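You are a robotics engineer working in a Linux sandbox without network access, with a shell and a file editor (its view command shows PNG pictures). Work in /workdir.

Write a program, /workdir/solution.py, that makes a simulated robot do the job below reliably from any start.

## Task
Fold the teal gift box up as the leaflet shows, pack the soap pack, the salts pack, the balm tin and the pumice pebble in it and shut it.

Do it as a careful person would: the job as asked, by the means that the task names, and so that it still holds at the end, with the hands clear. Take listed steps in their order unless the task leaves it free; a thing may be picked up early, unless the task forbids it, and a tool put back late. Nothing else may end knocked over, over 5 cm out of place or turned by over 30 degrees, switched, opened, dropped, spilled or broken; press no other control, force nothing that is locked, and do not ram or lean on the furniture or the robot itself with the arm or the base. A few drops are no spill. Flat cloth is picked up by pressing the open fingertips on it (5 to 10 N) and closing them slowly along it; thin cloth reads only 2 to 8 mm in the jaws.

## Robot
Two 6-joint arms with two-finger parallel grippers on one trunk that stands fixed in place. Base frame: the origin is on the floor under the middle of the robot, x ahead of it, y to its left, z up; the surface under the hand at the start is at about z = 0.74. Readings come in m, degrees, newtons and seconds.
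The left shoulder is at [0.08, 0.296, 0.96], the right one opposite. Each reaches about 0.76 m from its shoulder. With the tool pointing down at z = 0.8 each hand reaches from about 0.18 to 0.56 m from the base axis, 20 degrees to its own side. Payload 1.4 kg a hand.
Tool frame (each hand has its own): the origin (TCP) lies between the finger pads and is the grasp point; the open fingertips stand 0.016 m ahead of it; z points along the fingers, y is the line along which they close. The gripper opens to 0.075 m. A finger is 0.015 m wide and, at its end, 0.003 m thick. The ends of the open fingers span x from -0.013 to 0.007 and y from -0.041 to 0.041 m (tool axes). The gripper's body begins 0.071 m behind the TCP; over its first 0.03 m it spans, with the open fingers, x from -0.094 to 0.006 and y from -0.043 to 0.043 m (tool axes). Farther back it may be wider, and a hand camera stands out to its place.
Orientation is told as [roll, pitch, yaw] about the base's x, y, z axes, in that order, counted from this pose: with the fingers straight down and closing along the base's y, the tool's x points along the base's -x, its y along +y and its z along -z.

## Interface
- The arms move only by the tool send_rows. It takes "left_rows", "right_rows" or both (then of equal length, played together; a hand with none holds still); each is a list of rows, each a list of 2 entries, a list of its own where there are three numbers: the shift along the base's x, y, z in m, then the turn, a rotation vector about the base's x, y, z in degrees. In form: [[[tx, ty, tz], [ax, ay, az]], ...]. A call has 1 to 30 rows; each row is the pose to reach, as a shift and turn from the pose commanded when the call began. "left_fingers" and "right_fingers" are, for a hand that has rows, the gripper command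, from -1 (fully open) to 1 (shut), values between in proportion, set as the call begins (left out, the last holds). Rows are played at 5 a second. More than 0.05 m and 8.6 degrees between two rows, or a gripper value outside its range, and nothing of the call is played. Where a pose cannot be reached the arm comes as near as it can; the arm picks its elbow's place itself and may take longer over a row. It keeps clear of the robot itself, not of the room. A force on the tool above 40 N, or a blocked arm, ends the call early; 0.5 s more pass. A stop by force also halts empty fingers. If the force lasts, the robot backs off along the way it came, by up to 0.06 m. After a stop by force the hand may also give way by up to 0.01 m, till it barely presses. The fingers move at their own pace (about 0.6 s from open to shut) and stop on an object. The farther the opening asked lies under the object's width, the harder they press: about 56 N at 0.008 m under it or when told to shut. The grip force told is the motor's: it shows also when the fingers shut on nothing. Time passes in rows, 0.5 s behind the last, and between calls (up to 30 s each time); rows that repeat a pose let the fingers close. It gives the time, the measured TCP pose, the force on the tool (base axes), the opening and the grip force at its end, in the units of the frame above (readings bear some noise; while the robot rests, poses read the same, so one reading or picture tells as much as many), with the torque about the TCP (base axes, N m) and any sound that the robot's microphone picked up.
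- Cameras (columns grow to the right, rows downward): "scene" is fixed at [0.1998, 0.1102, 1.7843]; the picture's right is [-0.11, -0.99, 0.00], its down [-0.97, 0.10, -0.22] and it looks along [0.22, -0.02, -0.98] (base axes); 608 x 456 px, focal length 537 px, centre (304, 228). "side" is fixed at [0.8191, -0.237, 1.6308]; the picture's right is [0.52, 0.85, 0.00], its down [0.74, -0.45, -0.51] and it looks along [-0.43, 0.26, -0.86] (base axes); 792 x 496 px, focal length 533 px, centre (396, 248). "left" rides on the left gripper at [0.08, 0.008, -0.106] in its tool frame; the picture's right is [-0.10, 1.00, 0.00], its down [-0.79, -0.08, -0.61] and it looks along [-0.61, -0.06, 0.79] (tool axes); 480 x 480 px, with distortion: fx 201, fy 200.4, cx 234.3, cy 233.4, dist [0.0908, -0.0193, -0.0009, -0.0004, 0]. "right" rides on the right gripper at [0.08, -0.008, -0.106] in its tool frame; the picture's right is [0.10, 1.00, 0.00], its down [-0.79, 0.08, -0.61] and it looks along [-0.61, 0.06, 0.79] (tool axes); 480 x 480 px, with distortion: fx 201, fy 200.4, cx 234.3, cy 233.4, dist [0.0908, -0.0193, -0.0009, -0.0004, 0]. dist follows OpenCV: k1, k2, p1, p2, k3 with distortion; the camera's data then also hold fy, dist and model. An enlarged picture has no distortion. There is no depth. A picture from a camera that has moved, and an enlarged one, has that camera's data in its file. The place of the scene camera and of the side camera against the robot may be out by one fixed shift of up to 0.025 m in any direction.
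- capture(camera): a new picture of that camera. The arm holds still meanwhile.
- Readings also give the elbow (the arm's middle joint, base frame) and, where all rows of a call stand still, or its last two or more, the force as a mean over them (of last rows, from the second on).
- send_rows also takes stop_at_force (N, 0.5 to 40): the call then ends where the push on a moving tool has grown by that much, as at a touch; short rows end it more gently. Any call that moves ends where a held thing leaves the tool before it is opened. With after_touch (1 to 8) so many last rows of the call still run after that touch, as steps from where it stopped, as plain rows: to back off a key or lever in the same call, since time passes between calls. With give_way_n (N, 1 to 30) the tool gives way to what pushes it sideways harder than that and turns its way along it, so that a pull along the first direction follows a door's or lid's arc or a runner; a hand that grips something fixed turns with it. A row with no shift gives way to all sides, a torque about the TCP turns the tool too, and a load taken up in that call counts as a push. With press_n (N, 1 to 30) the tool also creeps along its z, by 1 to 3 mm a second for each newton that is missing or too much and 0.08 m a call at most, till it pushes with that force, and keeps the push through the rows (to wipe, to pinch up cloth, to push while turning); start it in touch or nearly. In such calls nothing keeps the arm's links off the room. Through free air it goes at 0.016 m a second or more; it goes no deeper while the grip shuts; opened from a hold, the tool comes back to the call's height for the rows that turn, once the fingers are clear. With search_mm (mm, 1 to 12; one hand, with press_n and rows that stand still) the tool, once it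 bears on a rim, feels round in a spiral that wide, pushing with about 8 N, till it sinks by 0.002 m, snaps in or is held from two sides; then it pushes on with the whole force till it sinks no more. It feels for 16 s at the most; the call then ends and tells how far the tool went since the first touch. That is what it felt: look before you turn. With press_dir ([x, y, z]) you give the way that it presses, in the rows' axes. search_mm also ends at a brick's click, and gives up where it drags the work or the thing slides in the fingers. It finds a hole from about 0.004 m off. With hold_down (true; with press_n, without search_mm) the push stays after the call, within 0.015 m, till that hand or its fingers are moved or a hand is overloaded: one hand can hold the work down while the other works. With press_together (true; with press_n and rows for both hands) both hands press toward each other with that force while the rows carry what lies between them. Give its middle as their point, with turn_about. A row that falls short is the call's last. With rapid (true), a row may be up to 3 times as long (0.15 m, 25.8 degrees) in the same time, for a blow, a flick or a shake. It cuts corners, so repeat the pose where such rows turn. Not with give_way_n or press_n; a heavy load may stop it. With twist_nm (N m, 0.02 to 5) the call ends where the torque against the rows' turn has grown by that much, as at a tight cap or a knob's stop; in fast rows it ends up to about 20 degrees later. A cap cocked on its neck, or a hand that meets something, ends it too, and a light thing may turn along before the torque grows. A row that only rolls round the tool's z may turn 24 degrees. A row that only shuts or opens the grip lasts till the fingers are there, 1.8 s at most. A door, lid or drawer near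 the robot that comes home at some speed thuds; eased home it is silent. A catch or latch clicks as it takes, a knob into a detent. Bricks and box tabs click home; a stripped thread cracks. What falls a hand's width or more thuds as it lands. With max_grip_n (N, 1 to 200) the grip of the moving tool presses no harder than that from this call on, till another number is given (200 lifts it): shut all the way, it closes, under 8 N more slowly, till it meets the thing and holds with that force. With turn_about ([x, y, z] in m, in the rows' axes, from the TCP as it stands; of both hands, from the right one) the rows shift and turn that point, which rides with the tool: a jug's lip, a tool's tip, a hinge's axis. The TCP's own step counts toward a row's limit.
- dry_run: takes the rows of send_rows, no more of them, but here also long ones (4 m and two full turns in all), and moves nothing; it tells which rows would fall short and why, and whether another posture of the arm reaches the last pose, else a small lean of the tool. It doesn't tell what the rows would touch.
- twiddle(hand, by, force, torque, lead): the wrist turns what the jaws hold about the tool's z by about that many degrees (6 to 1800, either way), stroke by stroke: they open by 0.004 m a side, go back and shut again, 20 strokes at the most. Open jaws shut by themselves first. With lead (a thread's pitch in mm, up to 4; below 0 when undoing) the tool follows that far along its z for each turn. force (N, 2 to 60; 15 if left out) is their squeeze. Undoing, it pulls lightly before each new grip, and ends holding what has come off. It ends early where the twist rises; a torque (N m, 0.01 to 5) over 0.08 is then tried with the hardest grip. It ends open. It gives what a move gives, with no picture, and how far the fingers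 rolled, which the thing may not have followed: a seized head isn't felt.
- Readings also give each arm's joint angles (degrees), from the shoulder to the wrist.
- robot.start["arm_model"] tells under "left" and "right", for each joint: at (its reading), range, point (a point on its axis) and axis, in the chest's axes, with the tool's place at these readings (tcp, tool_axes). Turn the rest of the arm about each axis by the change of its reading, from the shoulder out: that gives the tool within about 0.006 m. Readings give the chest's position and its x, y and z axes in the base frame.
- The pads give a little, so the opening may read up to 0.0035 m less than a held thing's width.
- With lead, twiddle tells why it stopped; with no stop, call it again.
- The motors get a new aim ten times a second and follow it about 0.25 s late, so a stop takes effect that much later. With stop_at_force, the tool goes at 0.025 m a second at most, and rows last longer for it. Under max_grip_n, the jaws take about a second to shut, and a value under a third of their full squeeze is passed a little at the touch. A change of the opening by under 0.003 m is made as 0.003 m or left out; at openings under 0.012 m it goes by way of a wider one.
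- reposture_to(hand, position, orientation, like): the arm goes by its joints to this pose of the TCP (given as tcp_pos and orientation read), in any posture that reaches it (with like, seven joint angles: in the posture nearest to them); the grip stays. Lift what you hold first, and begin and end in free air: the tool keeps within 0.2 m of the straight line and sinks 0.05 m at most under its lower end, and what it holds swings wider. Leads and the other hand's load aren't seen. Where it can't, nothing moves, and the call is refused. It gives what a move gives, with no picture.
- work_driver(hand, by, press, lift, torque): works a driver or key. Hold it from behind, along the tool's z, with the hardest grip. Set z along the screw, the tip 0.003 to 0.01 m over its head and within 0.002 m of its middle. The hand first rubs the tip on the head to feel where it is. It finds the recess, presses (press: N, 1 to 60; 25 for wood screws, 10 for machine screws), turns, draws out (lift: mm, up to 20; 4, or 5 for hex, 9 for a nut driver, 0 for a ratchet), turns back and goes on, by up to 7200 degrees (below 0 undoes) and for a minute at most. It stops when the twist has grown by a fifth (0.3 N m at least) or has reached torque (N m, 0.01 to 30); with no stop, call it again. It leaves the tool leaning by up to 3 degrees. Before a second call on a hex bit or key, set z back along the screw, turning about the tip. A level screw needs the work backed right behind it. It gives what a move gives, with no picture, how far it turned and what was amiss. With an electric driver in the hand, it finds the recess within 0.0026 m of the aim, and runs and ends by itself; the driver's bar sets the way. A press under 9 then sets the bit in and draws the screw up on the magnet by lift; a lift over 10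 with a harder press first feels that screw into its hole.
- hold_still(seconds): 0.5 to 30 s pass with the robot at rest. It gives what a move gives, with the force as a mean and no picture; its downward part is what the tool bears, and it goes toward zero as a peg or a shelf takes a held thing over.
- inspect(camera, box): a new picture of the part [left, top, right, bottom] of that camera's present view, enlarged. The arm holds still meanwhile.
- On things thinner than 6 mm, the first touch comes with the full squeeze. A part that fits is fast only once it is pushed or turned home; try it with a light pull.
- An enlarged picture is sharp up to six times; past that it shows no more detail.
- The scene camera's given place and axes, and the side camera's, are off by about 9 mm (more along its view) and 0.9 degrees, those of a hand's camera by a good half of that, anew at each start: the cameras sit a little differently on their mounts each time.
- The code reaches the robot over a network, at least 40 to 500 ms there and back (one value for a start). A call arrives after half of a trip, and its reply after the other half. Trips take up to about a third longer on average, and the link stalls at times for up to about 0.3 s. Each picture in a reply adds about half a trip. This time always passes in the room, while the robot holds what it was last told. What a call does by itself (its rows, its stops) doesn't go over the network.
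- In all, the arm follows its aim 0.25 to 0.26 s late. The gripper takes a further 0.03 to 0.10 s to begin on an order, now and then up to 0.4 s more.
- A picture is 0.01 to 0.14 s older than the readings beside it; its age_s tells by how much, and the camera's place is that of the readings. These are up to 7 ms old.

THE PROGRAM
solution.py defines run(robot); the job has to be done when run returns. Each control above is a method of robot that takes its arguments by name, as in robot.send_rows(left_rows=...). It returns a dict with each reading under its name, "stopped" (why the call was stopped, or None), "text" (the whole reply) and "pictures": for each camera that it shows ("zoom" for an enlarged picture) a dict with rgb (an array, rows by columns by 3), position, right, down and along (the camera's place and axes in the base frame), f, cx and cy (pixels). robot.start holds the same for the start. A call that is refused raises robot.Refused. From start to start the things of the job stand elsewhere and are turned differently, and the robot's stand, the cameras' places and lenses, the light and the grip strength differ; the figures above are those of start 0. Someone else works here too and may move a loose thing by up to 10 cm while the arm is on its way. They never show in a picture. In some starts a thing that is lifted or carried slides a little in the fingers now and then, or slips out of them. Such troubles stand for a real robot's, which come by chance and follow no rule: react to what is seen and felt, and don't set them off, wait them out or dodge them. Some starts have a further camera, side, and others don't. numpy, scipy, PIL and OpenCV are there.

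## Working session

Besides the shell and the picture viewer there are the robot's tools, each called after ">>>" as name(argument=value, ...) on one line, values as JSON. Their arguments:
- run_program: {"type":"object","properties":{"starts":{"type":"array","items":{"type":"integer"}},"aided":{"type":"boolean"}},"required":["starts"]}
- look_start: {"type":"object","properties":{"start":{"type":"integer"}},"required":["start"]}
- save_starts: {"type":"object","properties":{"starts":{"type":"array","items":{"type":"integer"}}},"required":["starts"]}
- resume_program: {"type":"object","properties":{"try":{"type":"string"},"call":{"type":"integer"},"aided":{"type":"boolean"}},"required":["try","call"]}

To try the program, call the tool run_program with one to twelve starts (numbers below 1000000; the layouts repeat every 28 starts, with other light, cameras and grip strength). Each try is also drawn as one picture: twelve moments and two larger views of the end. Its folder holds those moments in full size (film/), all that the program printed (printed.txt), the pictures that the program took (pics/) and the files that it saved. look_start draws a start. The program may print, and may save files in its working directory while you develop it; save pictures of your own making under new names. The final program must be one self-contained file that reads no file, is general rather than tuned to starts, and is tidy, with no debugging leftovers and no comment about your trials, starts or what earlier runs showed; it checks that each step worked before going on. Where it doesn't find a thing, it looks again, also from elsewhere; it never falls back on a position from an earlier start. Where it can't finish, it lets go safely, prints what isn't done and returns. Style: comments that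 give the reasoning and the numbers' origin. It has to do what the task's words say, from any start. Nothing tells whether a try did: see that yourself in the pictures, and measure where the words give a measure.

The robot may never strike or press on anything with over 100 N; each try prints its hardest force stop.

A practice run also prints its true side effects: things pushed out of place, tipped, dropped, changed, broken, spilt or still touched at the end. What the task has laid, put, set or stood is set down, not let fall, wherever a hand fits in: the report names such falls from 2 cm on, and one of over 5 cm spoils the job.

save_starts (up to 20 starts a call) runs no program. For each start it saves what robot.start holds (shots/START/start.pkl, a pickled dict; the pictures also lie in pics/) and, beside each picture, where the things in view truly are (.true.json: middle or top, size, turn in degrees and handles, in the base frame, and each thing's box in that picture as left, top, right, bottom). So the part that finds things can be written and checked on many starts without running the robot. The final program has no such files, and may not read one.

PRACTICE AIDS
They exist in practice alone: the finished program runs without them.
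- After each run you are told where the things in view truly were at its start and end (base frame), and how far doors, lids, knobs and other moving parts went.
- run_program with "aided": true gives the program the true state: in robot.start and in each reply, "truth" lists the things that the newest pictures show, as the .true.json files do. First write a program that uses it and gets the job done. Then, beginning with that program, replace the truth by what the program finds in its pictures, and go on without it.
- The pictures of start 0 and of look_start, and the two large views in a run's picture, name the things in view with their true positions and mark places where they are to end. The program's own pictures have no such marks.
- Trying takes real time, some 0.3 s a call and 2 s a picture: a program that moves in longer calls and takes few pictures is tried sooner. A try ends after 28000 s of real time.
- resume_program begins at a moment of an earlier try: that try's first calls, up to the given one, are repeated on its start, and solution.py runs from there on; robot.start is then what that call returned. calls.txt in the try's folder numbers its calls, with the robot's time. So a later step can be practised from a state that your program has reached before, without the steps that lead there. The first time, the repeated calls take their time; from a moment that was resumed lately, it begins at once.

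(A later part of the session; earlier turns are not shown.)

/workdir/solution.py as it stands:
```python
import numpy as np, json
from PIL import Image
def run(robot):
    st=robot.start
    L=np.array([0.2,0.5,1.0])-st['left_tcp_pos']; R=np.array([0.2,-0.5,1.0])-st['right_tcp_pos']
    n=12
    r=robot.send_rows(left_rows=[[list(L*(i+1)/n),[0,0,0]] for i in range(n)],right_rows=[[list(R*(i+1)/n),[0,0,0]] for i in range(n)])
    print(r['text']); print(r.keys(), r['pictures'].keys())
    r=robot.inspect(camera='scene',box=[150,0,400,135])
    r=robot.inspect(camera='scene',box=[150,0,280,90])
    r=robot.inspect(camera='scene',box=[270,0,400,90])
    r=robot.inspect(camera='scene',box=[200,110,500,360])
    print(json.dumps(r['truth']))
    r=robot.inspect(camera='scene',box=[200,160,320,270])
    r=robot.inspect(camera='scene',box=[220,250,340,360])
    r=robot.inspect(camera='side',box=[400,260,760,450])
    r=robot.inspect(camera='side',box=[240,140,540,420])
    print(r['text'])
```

View /workdir/pics/m.png

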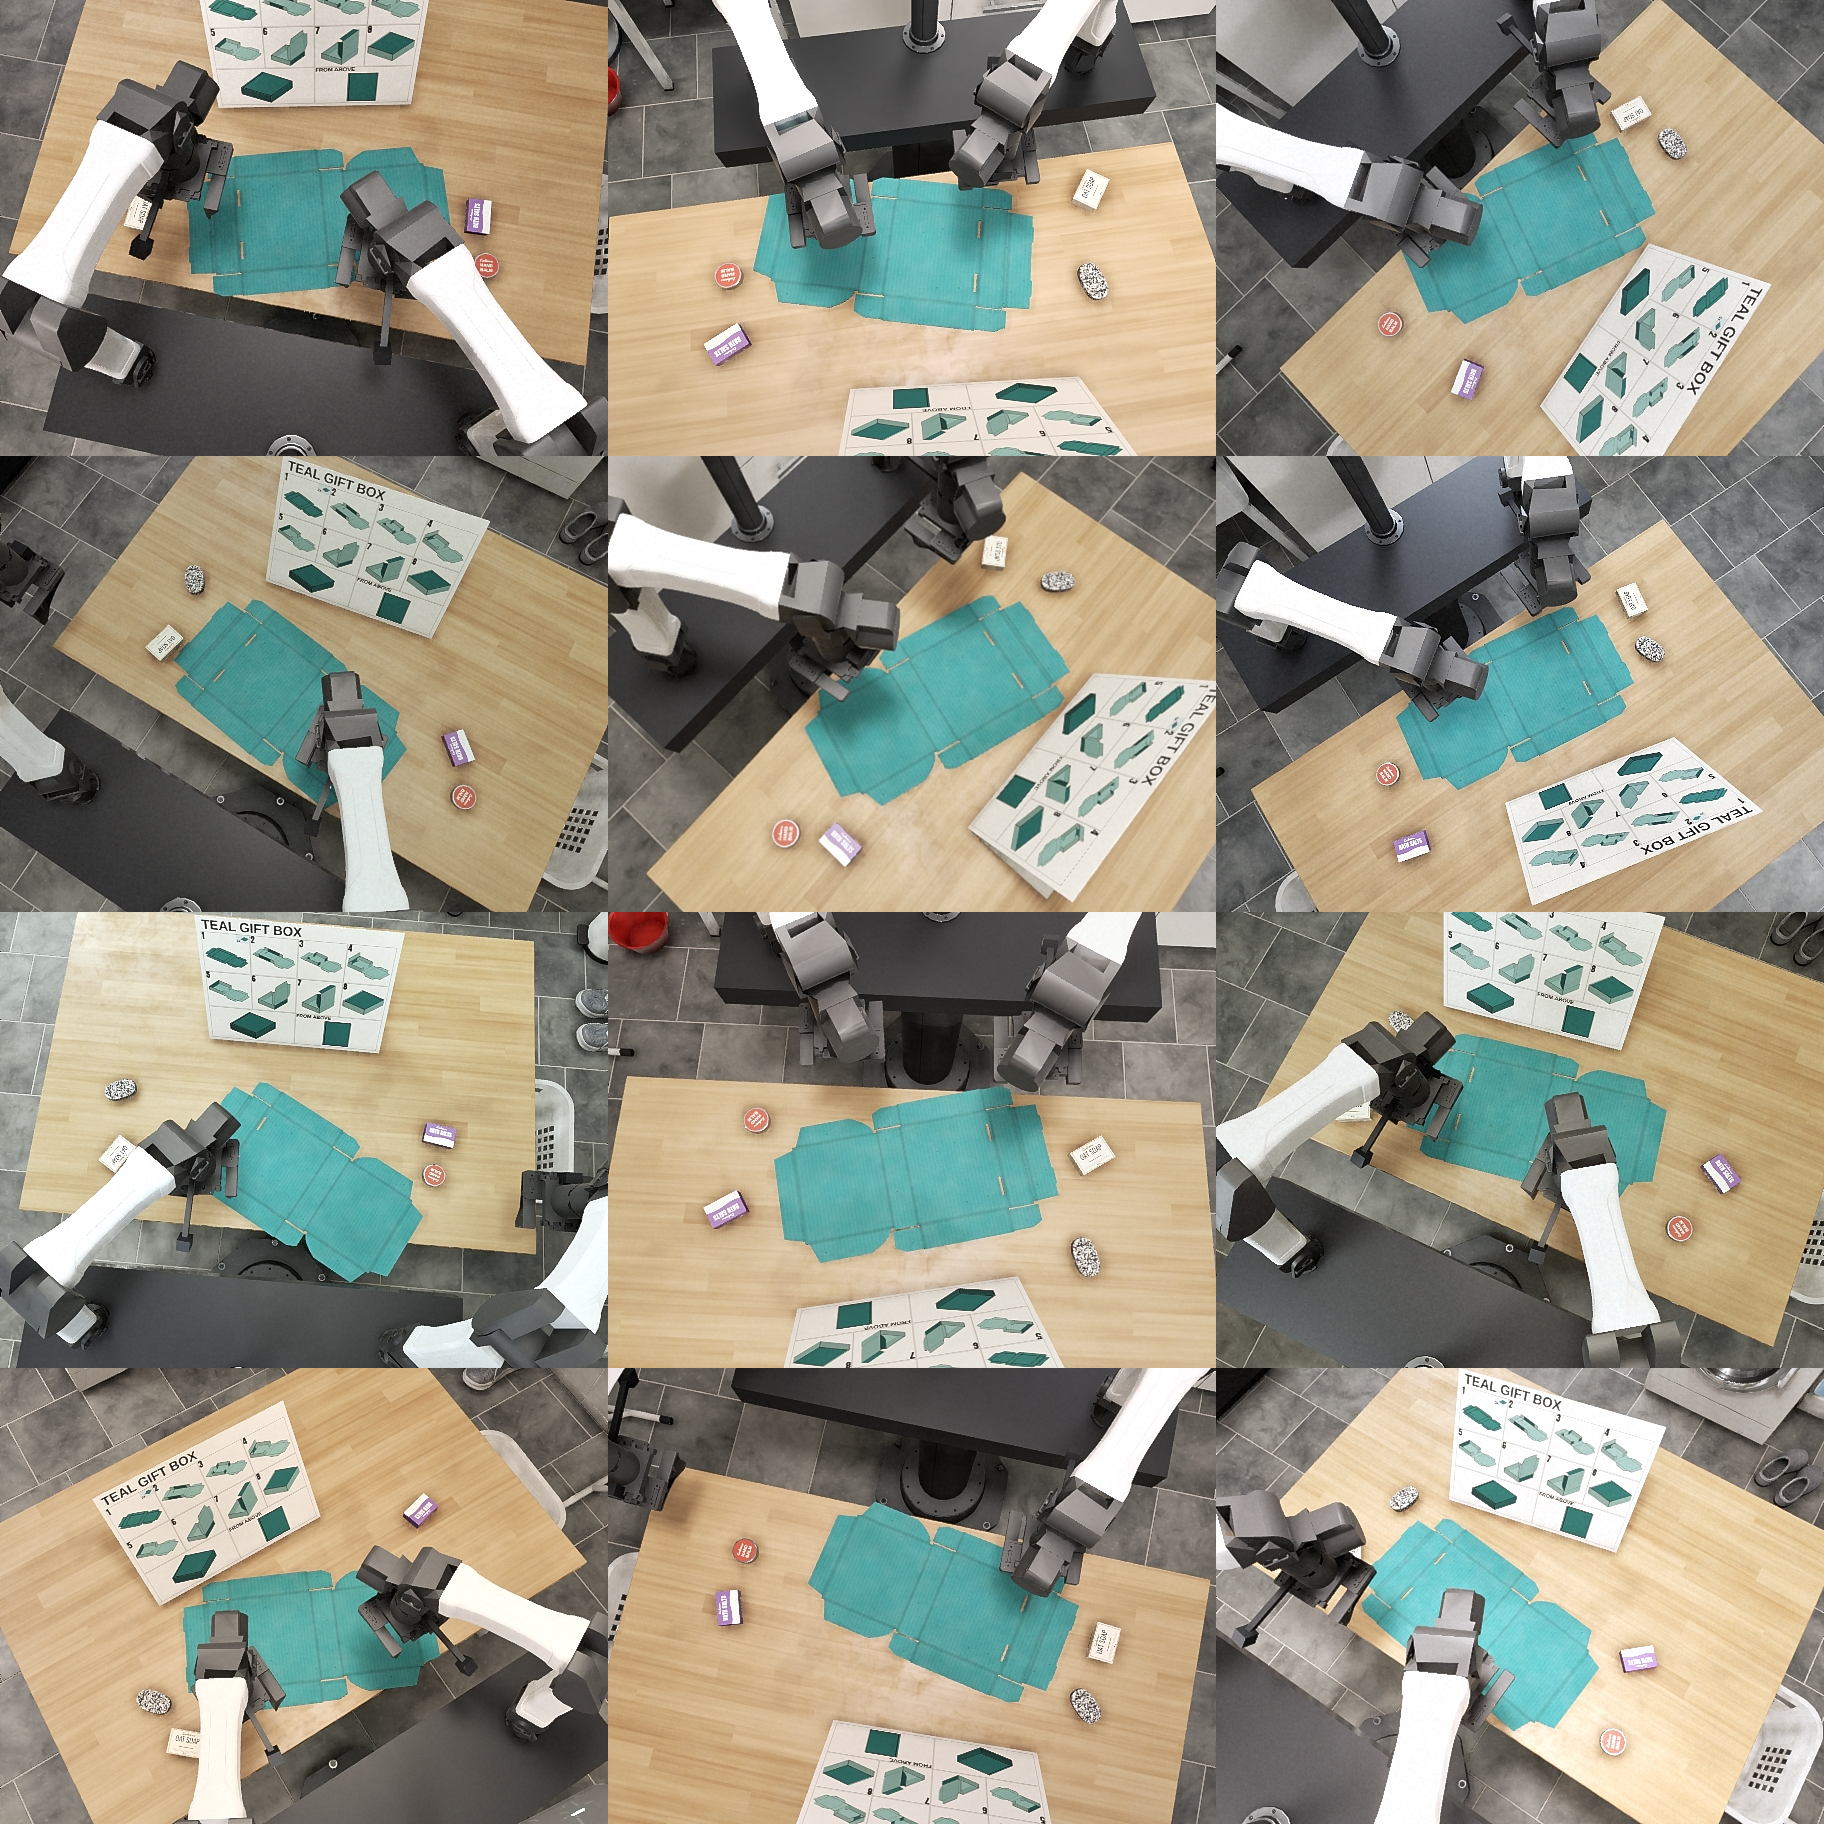

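```bash
cd /workdir; ls runs/003_start0 runs/003_start0/*/; cat runs/003_start0/calls.txt; head -30 runs/003_start0/printed.txt; python3 -c "
from PIL import Image
import glob
for f in sorted(glob.glob('runs/003_start0/pics/*.png')+glob.glob('runs/003_start0/film/*')+['runs/003_start0/film.png']): print(f,Image.open(f).size)"
```

```text
runs/003_start0:
calls.txt
film
film.png
pics
printed.txt
solution.py

runs/003_start0/film/:
00_0s.png
01_0s.png
02_0s.png
03_6s.png
04_6s.png
05_6s.png
06_6s.png
07_6s.png
08_6s.png
09_7s.png
10_7s.png
11_7s.png

runs/003_start0/pics/:
000_left.json
000_left.png
000_right.json
000_right.png
000_scene.json
000_scene.png
000_side.json
000_side.png
002_zoom.json
002_zoom.png
003_zoom.json
003_zoom.png
004_zoom.json
004_zoom.png
005_zoom.json
005_zoom.png
006_zoom.json
006_zoom.png
008_zoom.json
008_zoom.png
009_zoom.json
009_zoom.png
010_zoom.json
010_zoom.png
1 3.1 s send_rows
2 3.5 s inspect
3 4.0 s inspect
4 4.5 s inspect
5 5.0 s inspect
6 5.5 s inspect
7 6.0 s inspect
8 6.5 s inspect
9 7.0 s inspect
clock: 3.1
left_tcp_pos: [0.1987, 0.4983, 0.9972]
left_orientation: [1.1, -0.2, 1.0]
left_contact_force: [-3.3, -4.3, -5.3]
left_moment: [0.08, -0.04, 0.1]
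left_gripper_width: 0.0749
left_gripper_force: 0.1
left_joint angles: [-47.1, -1.2, 0.0, 101.9, 78.4, 90.7, -46.0]
left_elbow: [0.0698, 0.311, 1.224]
right_tcp_pos: [0.1999, -0.4979, 0.9991]
right_orientation: [-0.2, -0.1, -1.2]
right_contact_force: [-4.6, 2.9, -4.0]
right_moment: [-0.04, -0.06, -0.09]
right_gripper_width: 0.0749
right_gripper_force: 0.0
right_joint angles: [-47.2, -0.4, 0.0, 100.6, 79.6, 90.1, -46.0]
right_elbow: [0.0719, -0.3129, 1.224]
left joints allow a turn about the tool's z of: [70.0, -180.0]
right joints allow a turn about the tool's z of: [180.0, -70.0]
chest position: [0.0, 0.0002, 0.9601]
chest axes: [[1.0, 0.0, 0.0], [0.0, 1.0, 0.0], [0.0, 0.0, 1.0]]
dict_keys(['stopped', 'text', 'clock', 'left_tcp_pos', 'left_orientation', 'left_contact_force', 'left_moment', 'left_gripper_width', 'left_gripper_force', 'left_joint angles', 'left_elbow', 'right_tcp_pos', 'right_orientation', 'right_contact_force', 'right_moment', 'right_gripper_width', 'right_gripper_force', 'right_joint angles', 'right_elbow', "left joints allow a turn about the tool's z of", "right joints allow a turn about the tool's z of", 'chest position', 'chest axes', 'truth', 'pictures']) dict_keys([])
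[{"name": "teal gift box", "centre": [0.386, 0.062, 0.741], "size": [0.203, 0.183, 0.003], "yaw": -159.0, "tilt": 0, "foot_top_z": [0.74, 0.743]}, {"name": "soap pack", "centre": [0.326, 0.433, 0.751], "size": [0.075, 0.05, 0.022], "yaw": -120.0, "tilt": 0, "foot_top_z": [0.74, 0.762]}, {"name": "teal gift box inside", "top": [0.387, 0.061, 0.743], "size": [0.176, 0.146], "yaw": -159.0}, {"name": "salts pack", "centre": [0.531, -0.302, 0.751], "size": [0.07, 0.046, 0.022], "yaw": -141.0, "tilt": 0, "foot_top_z": [0.74, 0.762]}, {"name": "balm tin", "centre": [0.316, -0.292, 0.75], "size": [0.052, 0.052, 0.021], "yaw": 1.0, "tilt": 0, "foot_top_z": [0.74, 0.761]}, {"name": "pumice pebble", "centre": [0.446, 0.416, 0.751], "size": [0.074, 0.044, 0.022], "yaw": 67.0, "tilt": 0, "foot_top_z": [0.74, 0.762]}, {"name": "teal gift box inner wall", "centre": [0.325, 0.221, 0.741], "handles": [[0.319, 0.235, 0.741]], "moves": "turns", "axis": [0.93, 0.36, 0.0], "pivot": [0.333, 0.199, 0.741], "now": 0.0, "shut_open": [90.0, 0.0]}, {"name": "teal gift box wall top", "centre": [0.335, 0.196, 0.741], "moves": "turns", "axis": [0.93, 0.36, 0.0], "pivot": [0.336, 0.192, 0.741], "now": -0.0, "shut_open": [90.0, 0.0]}, {"name": "teal gift box right lid wing", "centre": [0.361, -0.194, 0.741], "handles": [[0.352, -0.209, 0.741]], "moves": "turns", "axis": [-0.36, 0.93, 0.0], "pivot": [0.377, -0.184, 0.741], "now": 0.0, "shut_open": [90.0, 0.0]}, {"name": "teal gift box front wall", "centre": [0.344, 0.17, 0.741], "moves": "turns", "axis": [0.93, 0.36, 0.0], "pivot": [0.353, 0.148, 0.741], "now": -0.0, "shut_open": [90.0, 0.0]}, {"name": "teal gift box right front ear", "centre": [0.227, 0.126, 0.741], "handles": [[0.223, 0.149, 0.741]], "moves": "turns", "axis": [0.93, 0.36, 0.0], "pivot":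 [0.237, 0.099, 0.741], "now": -0.0, "shut_open": [90.0, 0.0]}]
1.77 times; it has an f, cx and cy of its own
runs/003_start0/film.png (1280, 1000)
runs/003_start0/film/00_0s.png (640, 400)
runs/003_start0/film/01_0s.png (640, 400)
runs/003_start0/film/02_0s.png (640, 400)
runs/003_start0/film/03_6s.png (640, 400)
runs/003_start0/film/04_6s.png (640, 400)
runs/003_start0/film/05_6s.png (640, 400)
runs/003_start0/film/06_6s.png (640, 400)
runs/003_start0/film/07_6s.png (640, 400)
runs/003_start0/film/08_6s.png (640, 400)
runs/003_start0/film/09_7s.png (640, 400)
runs/003_start0/film/10_7s.png (640, 400)
runs/003_start0/film/11_7s.png (640, 400)
runs/003_start0/pics/000_left.png (480, 480)
runs/003_start0/pics/000_right.png (480, 480)
runs/003_start0/pics/000_scene.png (608, 456)
runs/003_start0/pics/000_side.png (792, 496)
runs/003_start0/pics/002_zoom.png (608, 456)
runs/003_start0/pics/003_zoom.png (608, 456)
runs/003_start0/pics/004_zoom.png (608, 456)
runs/003_start0/pics/005_zoom.png (608, 456)
runs/003_start0/pics/006_zoom.png (608, 456)
runs/003_start0/pics/008_zoom.png (608, 456)
runs/003_start0/pics/009_zoom.png (792, 496)
runs/003_start0/pics/010_zoom.png (792, 496)
```

```bash
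cd /workdir; cat > mont.py <<'E'
import sys
from PIL import Image, ImageDraw
import os
def mont(files,out,cols=2,w=None):
    ims=[Image.open(f).convert('RGB') for f in files]
    if w: ims=[m.resize((w,int(m.size[1]*w/m.size[0])),Image.LANCZOS) for m in ims]
    cw=max(m.size[0] for m in ims); ch=max(m.size[1] for m in ims)
    W=Image.new('RGB',(cw*min(cols,len(ims)),ch*((len(ims)+cols-1)//cols)))
    for i,m in enumerate(ims):
        d=ImageDraw.Draw(m); t=os.path.basename(files[i])[:-4]; d.rectangle([0,0,6*len(t)+4,12],fill='black'); d.text((2,0),t,fill='yellow')
        W.paste(m,(cw*(i%cols),ch*(i//cols)))
    W.save(out)
if __name__=='__main__':
    mont(sys.argv[3:],'/workdir/pics/m.png',int(sys.argv[1]),int(sys.argv[2]) or None)
E
python3 mont.py 2 0 runs/003_start0/pics/00{3,4,5,6}_zoom.png
```

```text
(no output)
```

View /workdir/pics/m.png

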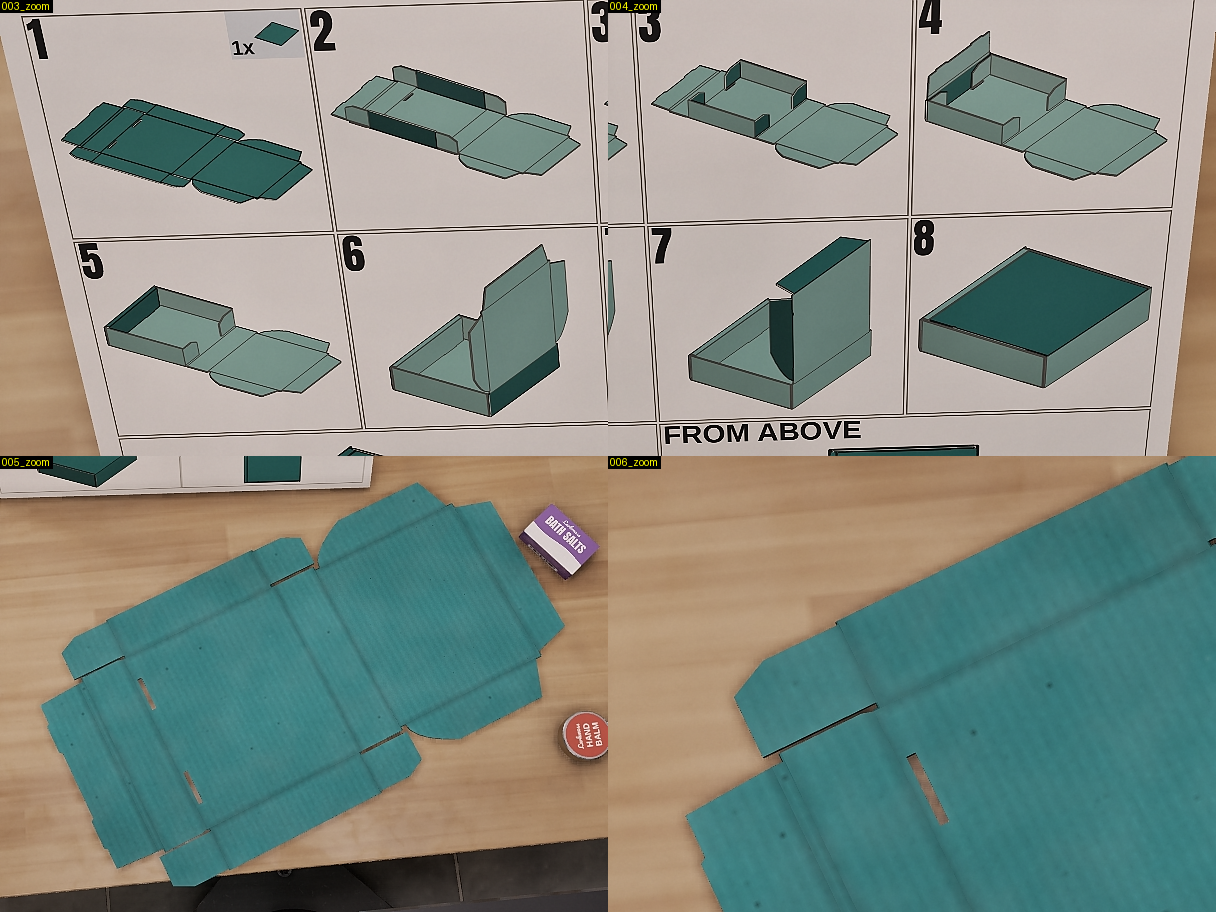

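```bash
cd /workdir; cat > geo.py <<'E'
import json,glob,numpy as np,collections
D=collections.defaultdict(list)
for s in range(40):
    th={}
    for f in glob.glob(f'shots/{s}/pics/*.true.json'):
        for t in json.load(open(f))['things']: th[t['name']]=t
    b=th['teal gift box']; a=np.radians(b['yaw']+180); c=np.array(b['centre'])
    R=np.array([[np.cos(a),-np.sin(a),0],[np.sin(a),np.cos(a),0],[0,0,1]])
    for n,t in th.items():
        if 'moves' in t:
            h=t.get('handles',[t['centre']])[0]
            D[n].append(np.r_[(np.array(t['centre'])-c)@R*1000,(np.array(t['pivot'])-c)@R*1000,np.array(t['axis'])@R,(np.array(h)-c)@R*1000,t['shut_open']])
np.set_printoptions(precision=1,suppress=True,linewidth=200)
for n,v in sorted(D.items()): print(n[14:].ljust(18),len(v),np.mean(v,0))
E
python3 geo.py
python3 - <<'E'
import json,numpy as np,cv2
p='runs/003_start0/pics/005_zoom'
c=json.load(open(p+'.json')); im=cv2.imread(p+'.png')
print(c)
a=np.radians(21.2);C=np.array([0.386,0.062,0.743])
R=np.array([[np.cos(a),-np.sin(a),0],[np.sin(a),np.cos(a),0],[0,0,1]])
s=2.4
v,u=np.mgrid[0:int(360*s),0:int(620*s)]
P=np.stack([(180-v/s)/1000,(230-u/s)/1000,0*u],-1)@R.T+C-np.array(c['position'])
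z=P@np.array(c['along']); x=P@np.array(c['right'])/z*c['f']+c['cx']; y=P@np.array(c['down'])/z*c['f']+c['cy']
o=cv2.remap(im,x.astype('f4'),y.astype('f4'),cv2.INTER_CUBIC)
cv2.imwrite('pics/m.png',o)
E
```

```text
back wall          36 [   0.1 -115.8    0.     0.1  -91.6    0.    -1.    -0.     0.     0.1 -115.8    0.    90.     0. ]
front wall         37 [ -0.1 115.8   0.   -0.1  91.6   0.    1.    0.    0.   -0.1 115.8   0.   90.    0. ]
inner wall         31 [ -0.3 170.    0.   -0.2 146.4   0.    1.    0.    0.   -0.1 185.6   0.   90.    0. ]
left back ear      11 [ 125.4 -115.3    0.   126.1  -88.     0.    -1.    -0.     0.   116.  -135.8    0.    90.     0. ]
left front ear     13 [125.4 117.6   0.  126.2  88.5   0.    1.    0.    0.  115.8 140.3   0.   90.    0. ]
left lid wing      11 [ 116.  -229.4    0.    97.1 -226.4    0.     0.    -1.     0.   129.1 -240.5    0.    90.     0. ]
left side          8 [125.5   0.2   0.  101.3   0.2   0.    0.   -1.    0.  125.5   0.2   0.   90.    0. ]
lid                33 [   0.3 -226.3    0.     0.2 -139.6    0.    -1.    -0.     0.     0.3 -226.3    0.    90.     0. ]
lid flap           26 [   0.3 -332.4    0.     0.3 -312.6    0.    -1.    -0.     0.     0.2 -344.6    0.    90.     0. ]
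right back ear     36 [-125.3 -115.6    0.  -126.2  -88.4    0.    -1.    -0.     0.  -121.1 -135.8    0.    90.     0. ]
right front ear    40 [-125.5  117.3    0.  -126.3   88.     0.     1.     0.     0.  -121.3  140.1    0.    90.     0. ]
right lid wing     35 [-115.5 -229.7    0.   -96.8 -226.4    0.    -0.     1.     0.  -128.7 -240.6    0.    90.     0. ]
right side         37 [-125.6   -0.2    0.  -101.6   -0.     0.    -0.     1.     0.  -125.6   -0.2    0.    90.     0. ]
wall top           32 [ -0.2 143.1   0.   -0.1 139.5   0.    1.    0.    0.   -0.2 143.1   0.   90.    0. ]
{'position': [0.1998, 0.1102, 1.7843], 'right': [-0.1067, -0.9943, 0.0], 'down': [-0.9697, 0.1041, -0.2211], 'along': [0.2198, -0.0236, -0.9753], 'f': 980.1, 'cx': 220.1, 'cy': 215.2, 'age_s': 0.04}
```

View /workdir/pics/m.png

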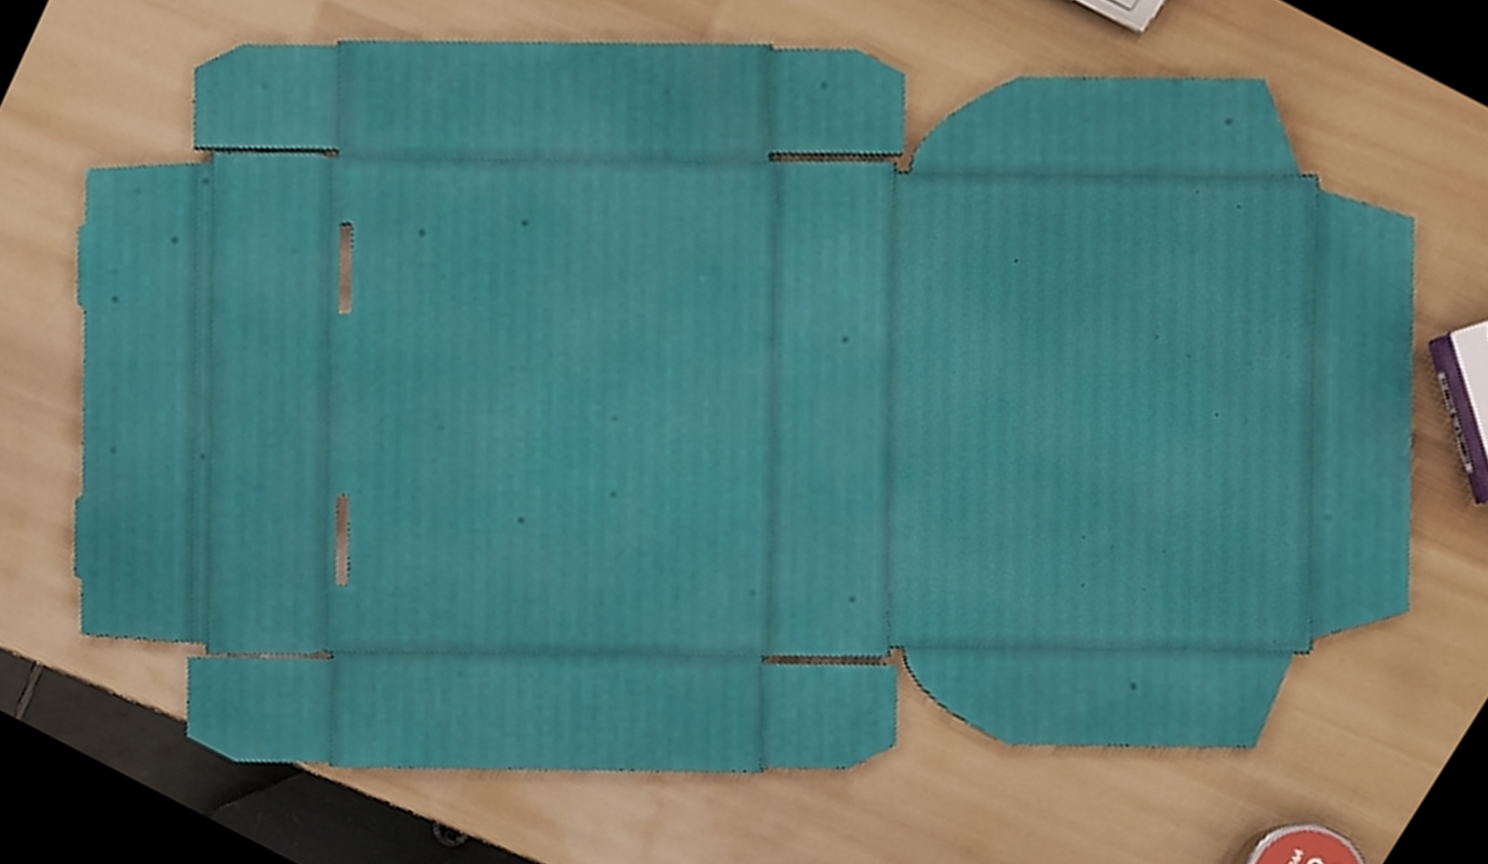

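```bash
cd /workdir; mkdir -p dev
cat > dev/lib0.py <<'E'
import numpy as np, json, pickle, cv2
from scipy.spatial.transform import Rotation as Rot
np.set_printoptions(precision=4,suppress=True,linewidth=200)
DOWN=np.diag([-1.,1,-1])
def unit(v): v=np.asarray(v,float); return v/np.linalg.norm(v)
def rot(axis,deg): return Rot.from_rotvec(unit(axis)*np.radians(deg)).as_matrix()
EX,EY,EZ=np.eye(3)
def rv(R): return np.degrees(Rot.from_matrix(R).as_rotvec())
TIP=np.array([0,0,0.016])
class Bot:
    def __init__(s,robot):
        s.r=robot; s.last=robot.start; s.log=[]
        s.cmd={h:s.pose(h) for h in ('left','right')}
    def pose(s,h):
        R=Rot.from_euler('xyz',s.last[h+'_orientation'],degrees=True).as_matrix()@DOWN
        return np.array(s.last[h+'_tcp_pos'])+R@TIP,R
    def go(s,left=None,right=None,v=0.03,w=6,fl=None,fr=None,hold=0,**kw):
        P={h:p if isinstance(p,list) else [p] for h,p in (('left',left),('right',right)) if p is not None}
        m=max(len(p) for p in P.values()); seq={h:[] for h in P}; cur={h:s.cmd[h] for h in P}
        for i in range(m):
            t={h:p[min(i,len(p)-1)] for h,p in P.items()}
            n=max(1,max(int(np.ceil(max(np.linalg.norm(t[h][0]-cur[h][0])/v,np.linalg.norm(rv(t[h][1]@cur[h][1].T))/w))) for h in P))
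            for h in P:
                d=Rot.from_matrix(t[h][1]@cur[h][1].T).as_rotvec()
                for k in range(1,n+1): seq[h].append((cur[h][0]+(t[h][0]-cur[h][0])*k/n,Rot.from_rotvec(d*k/n).as_matrix()@cur[h][1]))
                cur[h]=seq[h][-1]
        for h in P: seq[h]+=[seq[h][-1]]*hold
        N=len(seq[h])
        for a in range(0,N,30):
            args=dict(kw)
            for h in P:
                p0,R0=s.cmd[h]
                args[h+'_rows']=[[((p-R@TIP)-(p0-R0@TIP)).tolist(),rv(R@R0.T).tolist()] for p,R in seq[h][a:a+30]]
                s.cmd[h]=seq[h][a:a+30][-1]
            if fl is not None: args['left_fingers']=fl
            if fr is not None: args['right_fingers']=fr
            s.last=s.r.send_rows(**args)
            s.log.append(('go',dict(s.cmd),s.last))
            if s.last['stopped']: print('STOP',s.last['stopped']); break
            for k in s.last:
                if 'sound' in k or 'heard' in k: print(k,s.last[k])
    def show(s,h,tag=''):
        p,R=s.pose(h)
        print(tag,h[0],'p',(p*1000).round(1),'err',((p-s.cmd[h][0])*1000).round(1),rv(R@s.cmd[h][1].T).round(1),'F',s.last[h+'_contact_force'])
    def pic(s,cam,box=None):
        r=s.r.capture(camera=cam) if box is None else s.r.inspect(camera=cam,box=[int(b) for b in box])
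        s.log.append(('pic',cam,r)); return r
    def zoom(s,cam,p,size):
        c=s.cams[cam] if hasattr(s,'cams') else s.r.start['pictures'][cam]; d=np.asarray(p)-c['position']; z=d@c['along']
        u=d@c['right']/z*c['f']+c['cx']; v=d@c['down']/z*c['f']+c['cy']; k=size/2/z*c['f']
        return s.pic(cam,[max(0,u-k),max(0,v-k*.7),min(2*c['cx'],u+k),min(2*c['cy'],v+k*.7)])
    def save(s): pickle.dump(s.log,open('log.pkl','wb'))
def angles(r):
    o={t['name'][14:]:t['now'] for t in r['truth'] if 'now' in t and abs(t['now'])>0.5}
    for t in r['truth']:
        if t['name']=='teal gift box': o['box']=(t['centre'],t['yaw'],t['tilt'])
    return o
def boxframe(r):
    t=[t for t in r['truth'] if t['name']=='teal gift box'][0]
    return np.array(t['centre'][:2]+[0.74]),rot(EZ,t['yaw']+180)
E
cat > dev/e1.py <<'E'
def run(robot):
    b=Bot(robot); A=np.array
    b.go(left=(A([.2,.5,1.]),DOWN),right=(A([.2,-.5,1.]),DOWN))
    c=robot.start['pictures']['scene']
    H=rot(EY,-90)@DOWN
    for f in (1,-1):
        for roll in (0,90):
            p=A([.55,.15,1.0]); view=unit(p-A([.04,0,0])-c['position'])
            z=unit(EX-view*(view@EX)); R=np.column_stack([view,np.cross(z,view),z])@rot(EZ,roll)
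            b.go(left=(p,R),fl=f,hold=3); b.show('left')
            b.zoom('scene',p-z*0.07,0.22)
    b.go(left=(A([.2,.5,1.]),DOWN))
    C,B=boxframe(robot.start)
    rng=np.random.default_rng(0)
    for h,sg in (('left',1),('right',-1)):
        for i in range(14):
            p=A([rng.uniform(.33,.46),rng.uniform(-.08,.12),rng.uniform(.78,.92)])
            az=np.degrees(np.arctan2(p[1]-.3*sg,p[0]-.06))
            R=rot(EZ,az)@rot(EY,-rng.uniform(5,35))@rot(EX,rng.uniform(-25,25))@rot(EZ,rng.uniform(-80,80))@DOWN
            b.go(**{h:(p,R)},hold=2); b.show(h)
            b.pic(h)
        b.go(**{h:(A([.2,.5*sg,1.]),DOWN)})
    b.save()
E
cat dev/lib0.py dev/e1.py > solution.py
```

```text
(no output)
```

>>> run_program(starts=[0], aided=true)

```text
start 0: the program ran to its end; ended at 147 s after 68 calls; force stops 0; side effects: none; picture: runs/004_start0/film.png
truly, at the start (base frame, m): teal gift box middle [0.386, 0.062, 0.741], turned -159.0 degrees; soap pack middle [0.326, 0.433, 0.751], turned -120.0 degrees; teal gift box inside top [0.387, 0.061, 0.743], turned -159.0 degrees; salts pack middle [0.531, -0.302, 0.751], turned -141.0 degrees; balm tin middle [0.316, -0.292, 0.75], turned 1.0 degrees; pumice pebble middle [0.446, 0.416, 0.751], turned 67.0 degrees; teal gift box inner wall middle [0.325, 0.221, 0.741], turned to 0.0 degrees (shut 90.0, open 0.0); teal gift box right back ear middle [0.311, -0.091, 0.741], turned to 0.0 degrees (shut 90.0, open 0.0); teal gift box wall top middle [0.335, 0.196, 0.741], turned to -0.0 degrees (shut 90.0, open 0.0); teal gift box front wall middle [0.344, 0.17, 0.741], turned to -0.0 degrees (shut 90.0, open 0.0); teal gift box right lid wing middle [0.361, -0.194, 0.741], turned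 to 0.0 degrees (shut 90.0, open 0.0); teal gift box back wall middle [0.428, -0.046, 0.741], turned to -0.0 degrees (shut 90.0, open 0.0); teal gift box right side middle [0.269, 0.017, 0.741], turned to 0.0 degrees (shut 90.0, open 0.0); teal gift box left front ear middle [0.461, 0.217, 0.741], turned to -0.0 degrees (shut 90.0, open 0.0); teal gift box right front ear middle [0.227, 0.126, 0.741], turned to -0.0 degrees (shut 90.0, open 0.0); teal gift box lid middle [0.468, -0.149, 0.741], turned to 0.0 degrees (shut 90.0, open 0.0)
truly, at the end (base frame, m): teal gift box middle [0.386, 0.062, 0.741], turned -159.0 degrees; soap pack middle [0.326, 0.433, 0.751], turned -120.0 degrees; teal gift box inside top [0.387, 0.061, 0.743], turned -159.0 degrees; salts pack middle [0.531, -0.302, 0.751], turned -141.0 degrees; balm tin middle [0.316, -0.292, 0.75], turned 1.0 degrees; pumice pebble middle [0.446, 0.416, 0.751], turned 67.0 degrees; teal gift box inner wall middle [0.325, 0.221, 0.741], turned to 0.0 degrees (shut 90.0, open 0.0); teal gift box wall top middle [0.335, 0.196, 0.741], turned to -0.0 degrees (shut 90.0, open 0.0); teal gift box right lid wing middle [0.361, -0.194, 0.741], turned to 0.0 degrees (shut 90.0, open 0.0)
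truly, parts that move: teal gift box inner wall turns from 90 (shut) to 0 (open) degrees: 0 at the start, 0 to 0 on the way, 0 at the end; teal gift box right back ear turns from 90 (shut) to 0 (open) degrees: 0 at the start, 0 to 0 on the way, 0 at the end; teal gift box wall top turns from 90 (shut) to 0 (open) degrees: -0 at the start, -0 to -0 on the way, -0 at the end; teal gift box front wall turns from 90 (shut) to 0 (open) degrees: -0 at the start, -0 to -0 on the way, -0 at the end; teal gift box right lid wing turns from 90 (shut) to 0 (open) degrees: 0 at the start, 0 to 0 on the way, 0 at the end; teal gift box back wall turns from 90 (shut) to 0 (open) degrees: -0 at the start, -0 to -0 on the way, -0 at the end; teal gift box right side turns from 90 (shut) to 0 (open) degrees: 0 at the start, 0 to 0 on the way, 0 at the end; teal gift box left front ear turns from 90 (shut) to 0 (open) degrees: -0 at the start, -0 to -0 on the way, -0 at the end
] [-25.4  11.7 -12.1] F [3.7, -3.2, -1.4]
 l p [ 522.3  183.8 1003.7] err [-27.7  33.8   3.7] [-57.5   7.6 -11.6] F [-3.7, 4.3, 4.0]
 l p [406.6 -17.2 801.2] err [-6.2  8.8 15.5] [-17.6  -6.   48. ] F [-5.0, 6.9, -0.6]
 l p [403.3  79.4 861.3] err [-5.6 13.5  5.2] [-27.1   5.5  44.7] F [4.7, -5.6, 0.1]
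 l p [442.1 -60.2 898.3] err [ 0.7 13.1 16.2] [-19.6  -3.5  48. ] F [-5.3, 5.7, -2.3]
 l p [359.1  16.7 787.1] err [-9.9 12.2  3.2] [-10.8   2.5  49.2] F [5.2, -5.7, -1.8]
 l p [402.6   4.5 927.9] err [-7.4  7.8  8.3] [-27.7  14.6  40.1] F [4.1, -4.4, 1.4]
 l p [414.7  11.5 814.2] err [-4.8 13.7 15.3] [-18.5  16.7  47.3] F [-5.9, 5.4, 0.5]
 l p [382.2 106.1 909.5] err [-11.    8.2  -1.3] [-12.8   9.2  48.4] F [-1.3, -0.1, -4.3]
 l p [404.7  -2.4 854.9] err [-2.6 10.  20. ] [-12.9  27.5  40.8] F [0.7, -0.5, 3.4]
 l p [337.6  92.2 895.9] err [-3.3  5.7  5.7] [-17.1  -4.1  50.5] F [5.5, -5.6, 0.3]
 l p [359.4 -34.5 854.7] err [-14.3  15.4  11.6] [-3.2 27.7 44.5] F [-6.7, 4.7, -0.7]
 l p [379.3 -34.8 814.9] err [-3.3  5.5 22.2] [-9.1 20.7 44.8] F [-0.3, -1.8, 4.1]
 l p [354.1 110.  842.3] err [-1.8  1.6 11.2] [-13.4  -1.1  49. ] F [6.1, -3.9, -1.4]
 l p [358.6 117.6 845.4] err [-28.6   6.7  -4.6] [-10.6   6.9  38.8] F [5.2, -4.8, -0.2]
 l p [431.4  25.9 889.2] err [-22.   13.9   3.2] [-9.8  8.3 41.6] F [-6.2, 5.5, -1.2]
 r p [380.4  62.6 880.8] err [-3.5 -4.3  1.2] [ 0.2  1.4 -0.5] F [-2.9, -6.5, -0.2]
 r p [451.  111.6 787.9] err [ 0.4 -2.   5.8] [ 0.2 -0.8 -1.1] F [-7.5, -4.7, 1.1]
 r p [349.  109.2 885.1] err [ -0.4  -5.3 -19.4] [-1.4  1.3  0.5] F [0.9, -0.5, -3.3]
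 r p [436.8 107.1 833.9] err [ 2.5  2.4 16.7] [ 1.8  0.  -0.8] F [1.0, 0.1, 3.6]
 r p [333.4  64.4 853.1] err [ -1.9  -2.  -12.9] [-2.   0.7  1.2] F [8.8, 8.5, 0.3]
 r p [431.5  20.4 916. ] err [ 3.  -2.1  6. ] [-0.6 -1.3 -0.7] F [-13.3, -7.3, -2.3]
 r p [372.4   7.7 907.6] err [-2.3  1.7 -7.7] [ 0.   1.9 -0.5] F [6.3, 6.3, 1.6]
 r p [446.4 -35.2 801.6] err [ 1.  -0.3  4.2] [-0.2 -0.9 -0.7] F [-8.4, -5.6, 0.5]
 r p [439.6  29.2 827.3] err [ 4.4 -2.9  6.9] [ 0.2 -1.4 -1.4] F [-7.7, -6.4, -0.4]
 r p [452.1  -8.7 843.1] err [ -2.6  -2.6 -14.3] [-1.5  1.1  0.6] F [7.2, 3.6, -1.8]
 r p [383.1 104.5 792.9] err [0.3 2.5 6.8] [ 0.9  0.7 -0.5] F [1.1, 0.9, 2.4]
 r p [327.8  -3.9 782.8] err [-3.5  3.1 -8.2] [-0.7  1.3  1.2] F [2.3, 6.3, -2.6]
 r p [455.4 -56.7 907.7] err [ 2.7 -2.1  6.6] [-0.2 -1.4  0.9] F [-11.0, -8.4, -3.5]
 r p [389.1 114.5 895. ] err [-4.5 -0.8  6.4] [ 0.8  0.9 -0.5] F [-0.5, -0.7, 1.5]
```

```bash
cd /workdir; R=$(ls -d runs/* | tail -1); ls $R; ls $R/pics/*.png | xargs -n1 basename | tr '\n' ' '; python3 mont.py 2 0 $R/pics/*zoom.png
```

```text
calls.txt
film
film.png
log.pkl
pics
printed.txt
solution.py
000_left.png 000_right.png 000_scene.png 000_side.png 004_zoom.png 006_zoom.png 009_zoom.png 011_zoom.png 016_left.png 019_left.png 021_left.png 024_left.png 026_left.png 029_left.png 031_left.png 034_left.png 036_left.png 039_left.png 042_left.png 044_left.png 047_left.png 049_left.png 054_right.png 056_right.png 059_right.png 062_right.png 065_right.png 067_right.png 070_right.png 072_right.png 074_right.png 077_right.png 080_right.png 082_right.png 084_right.png 087_right.png 
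```

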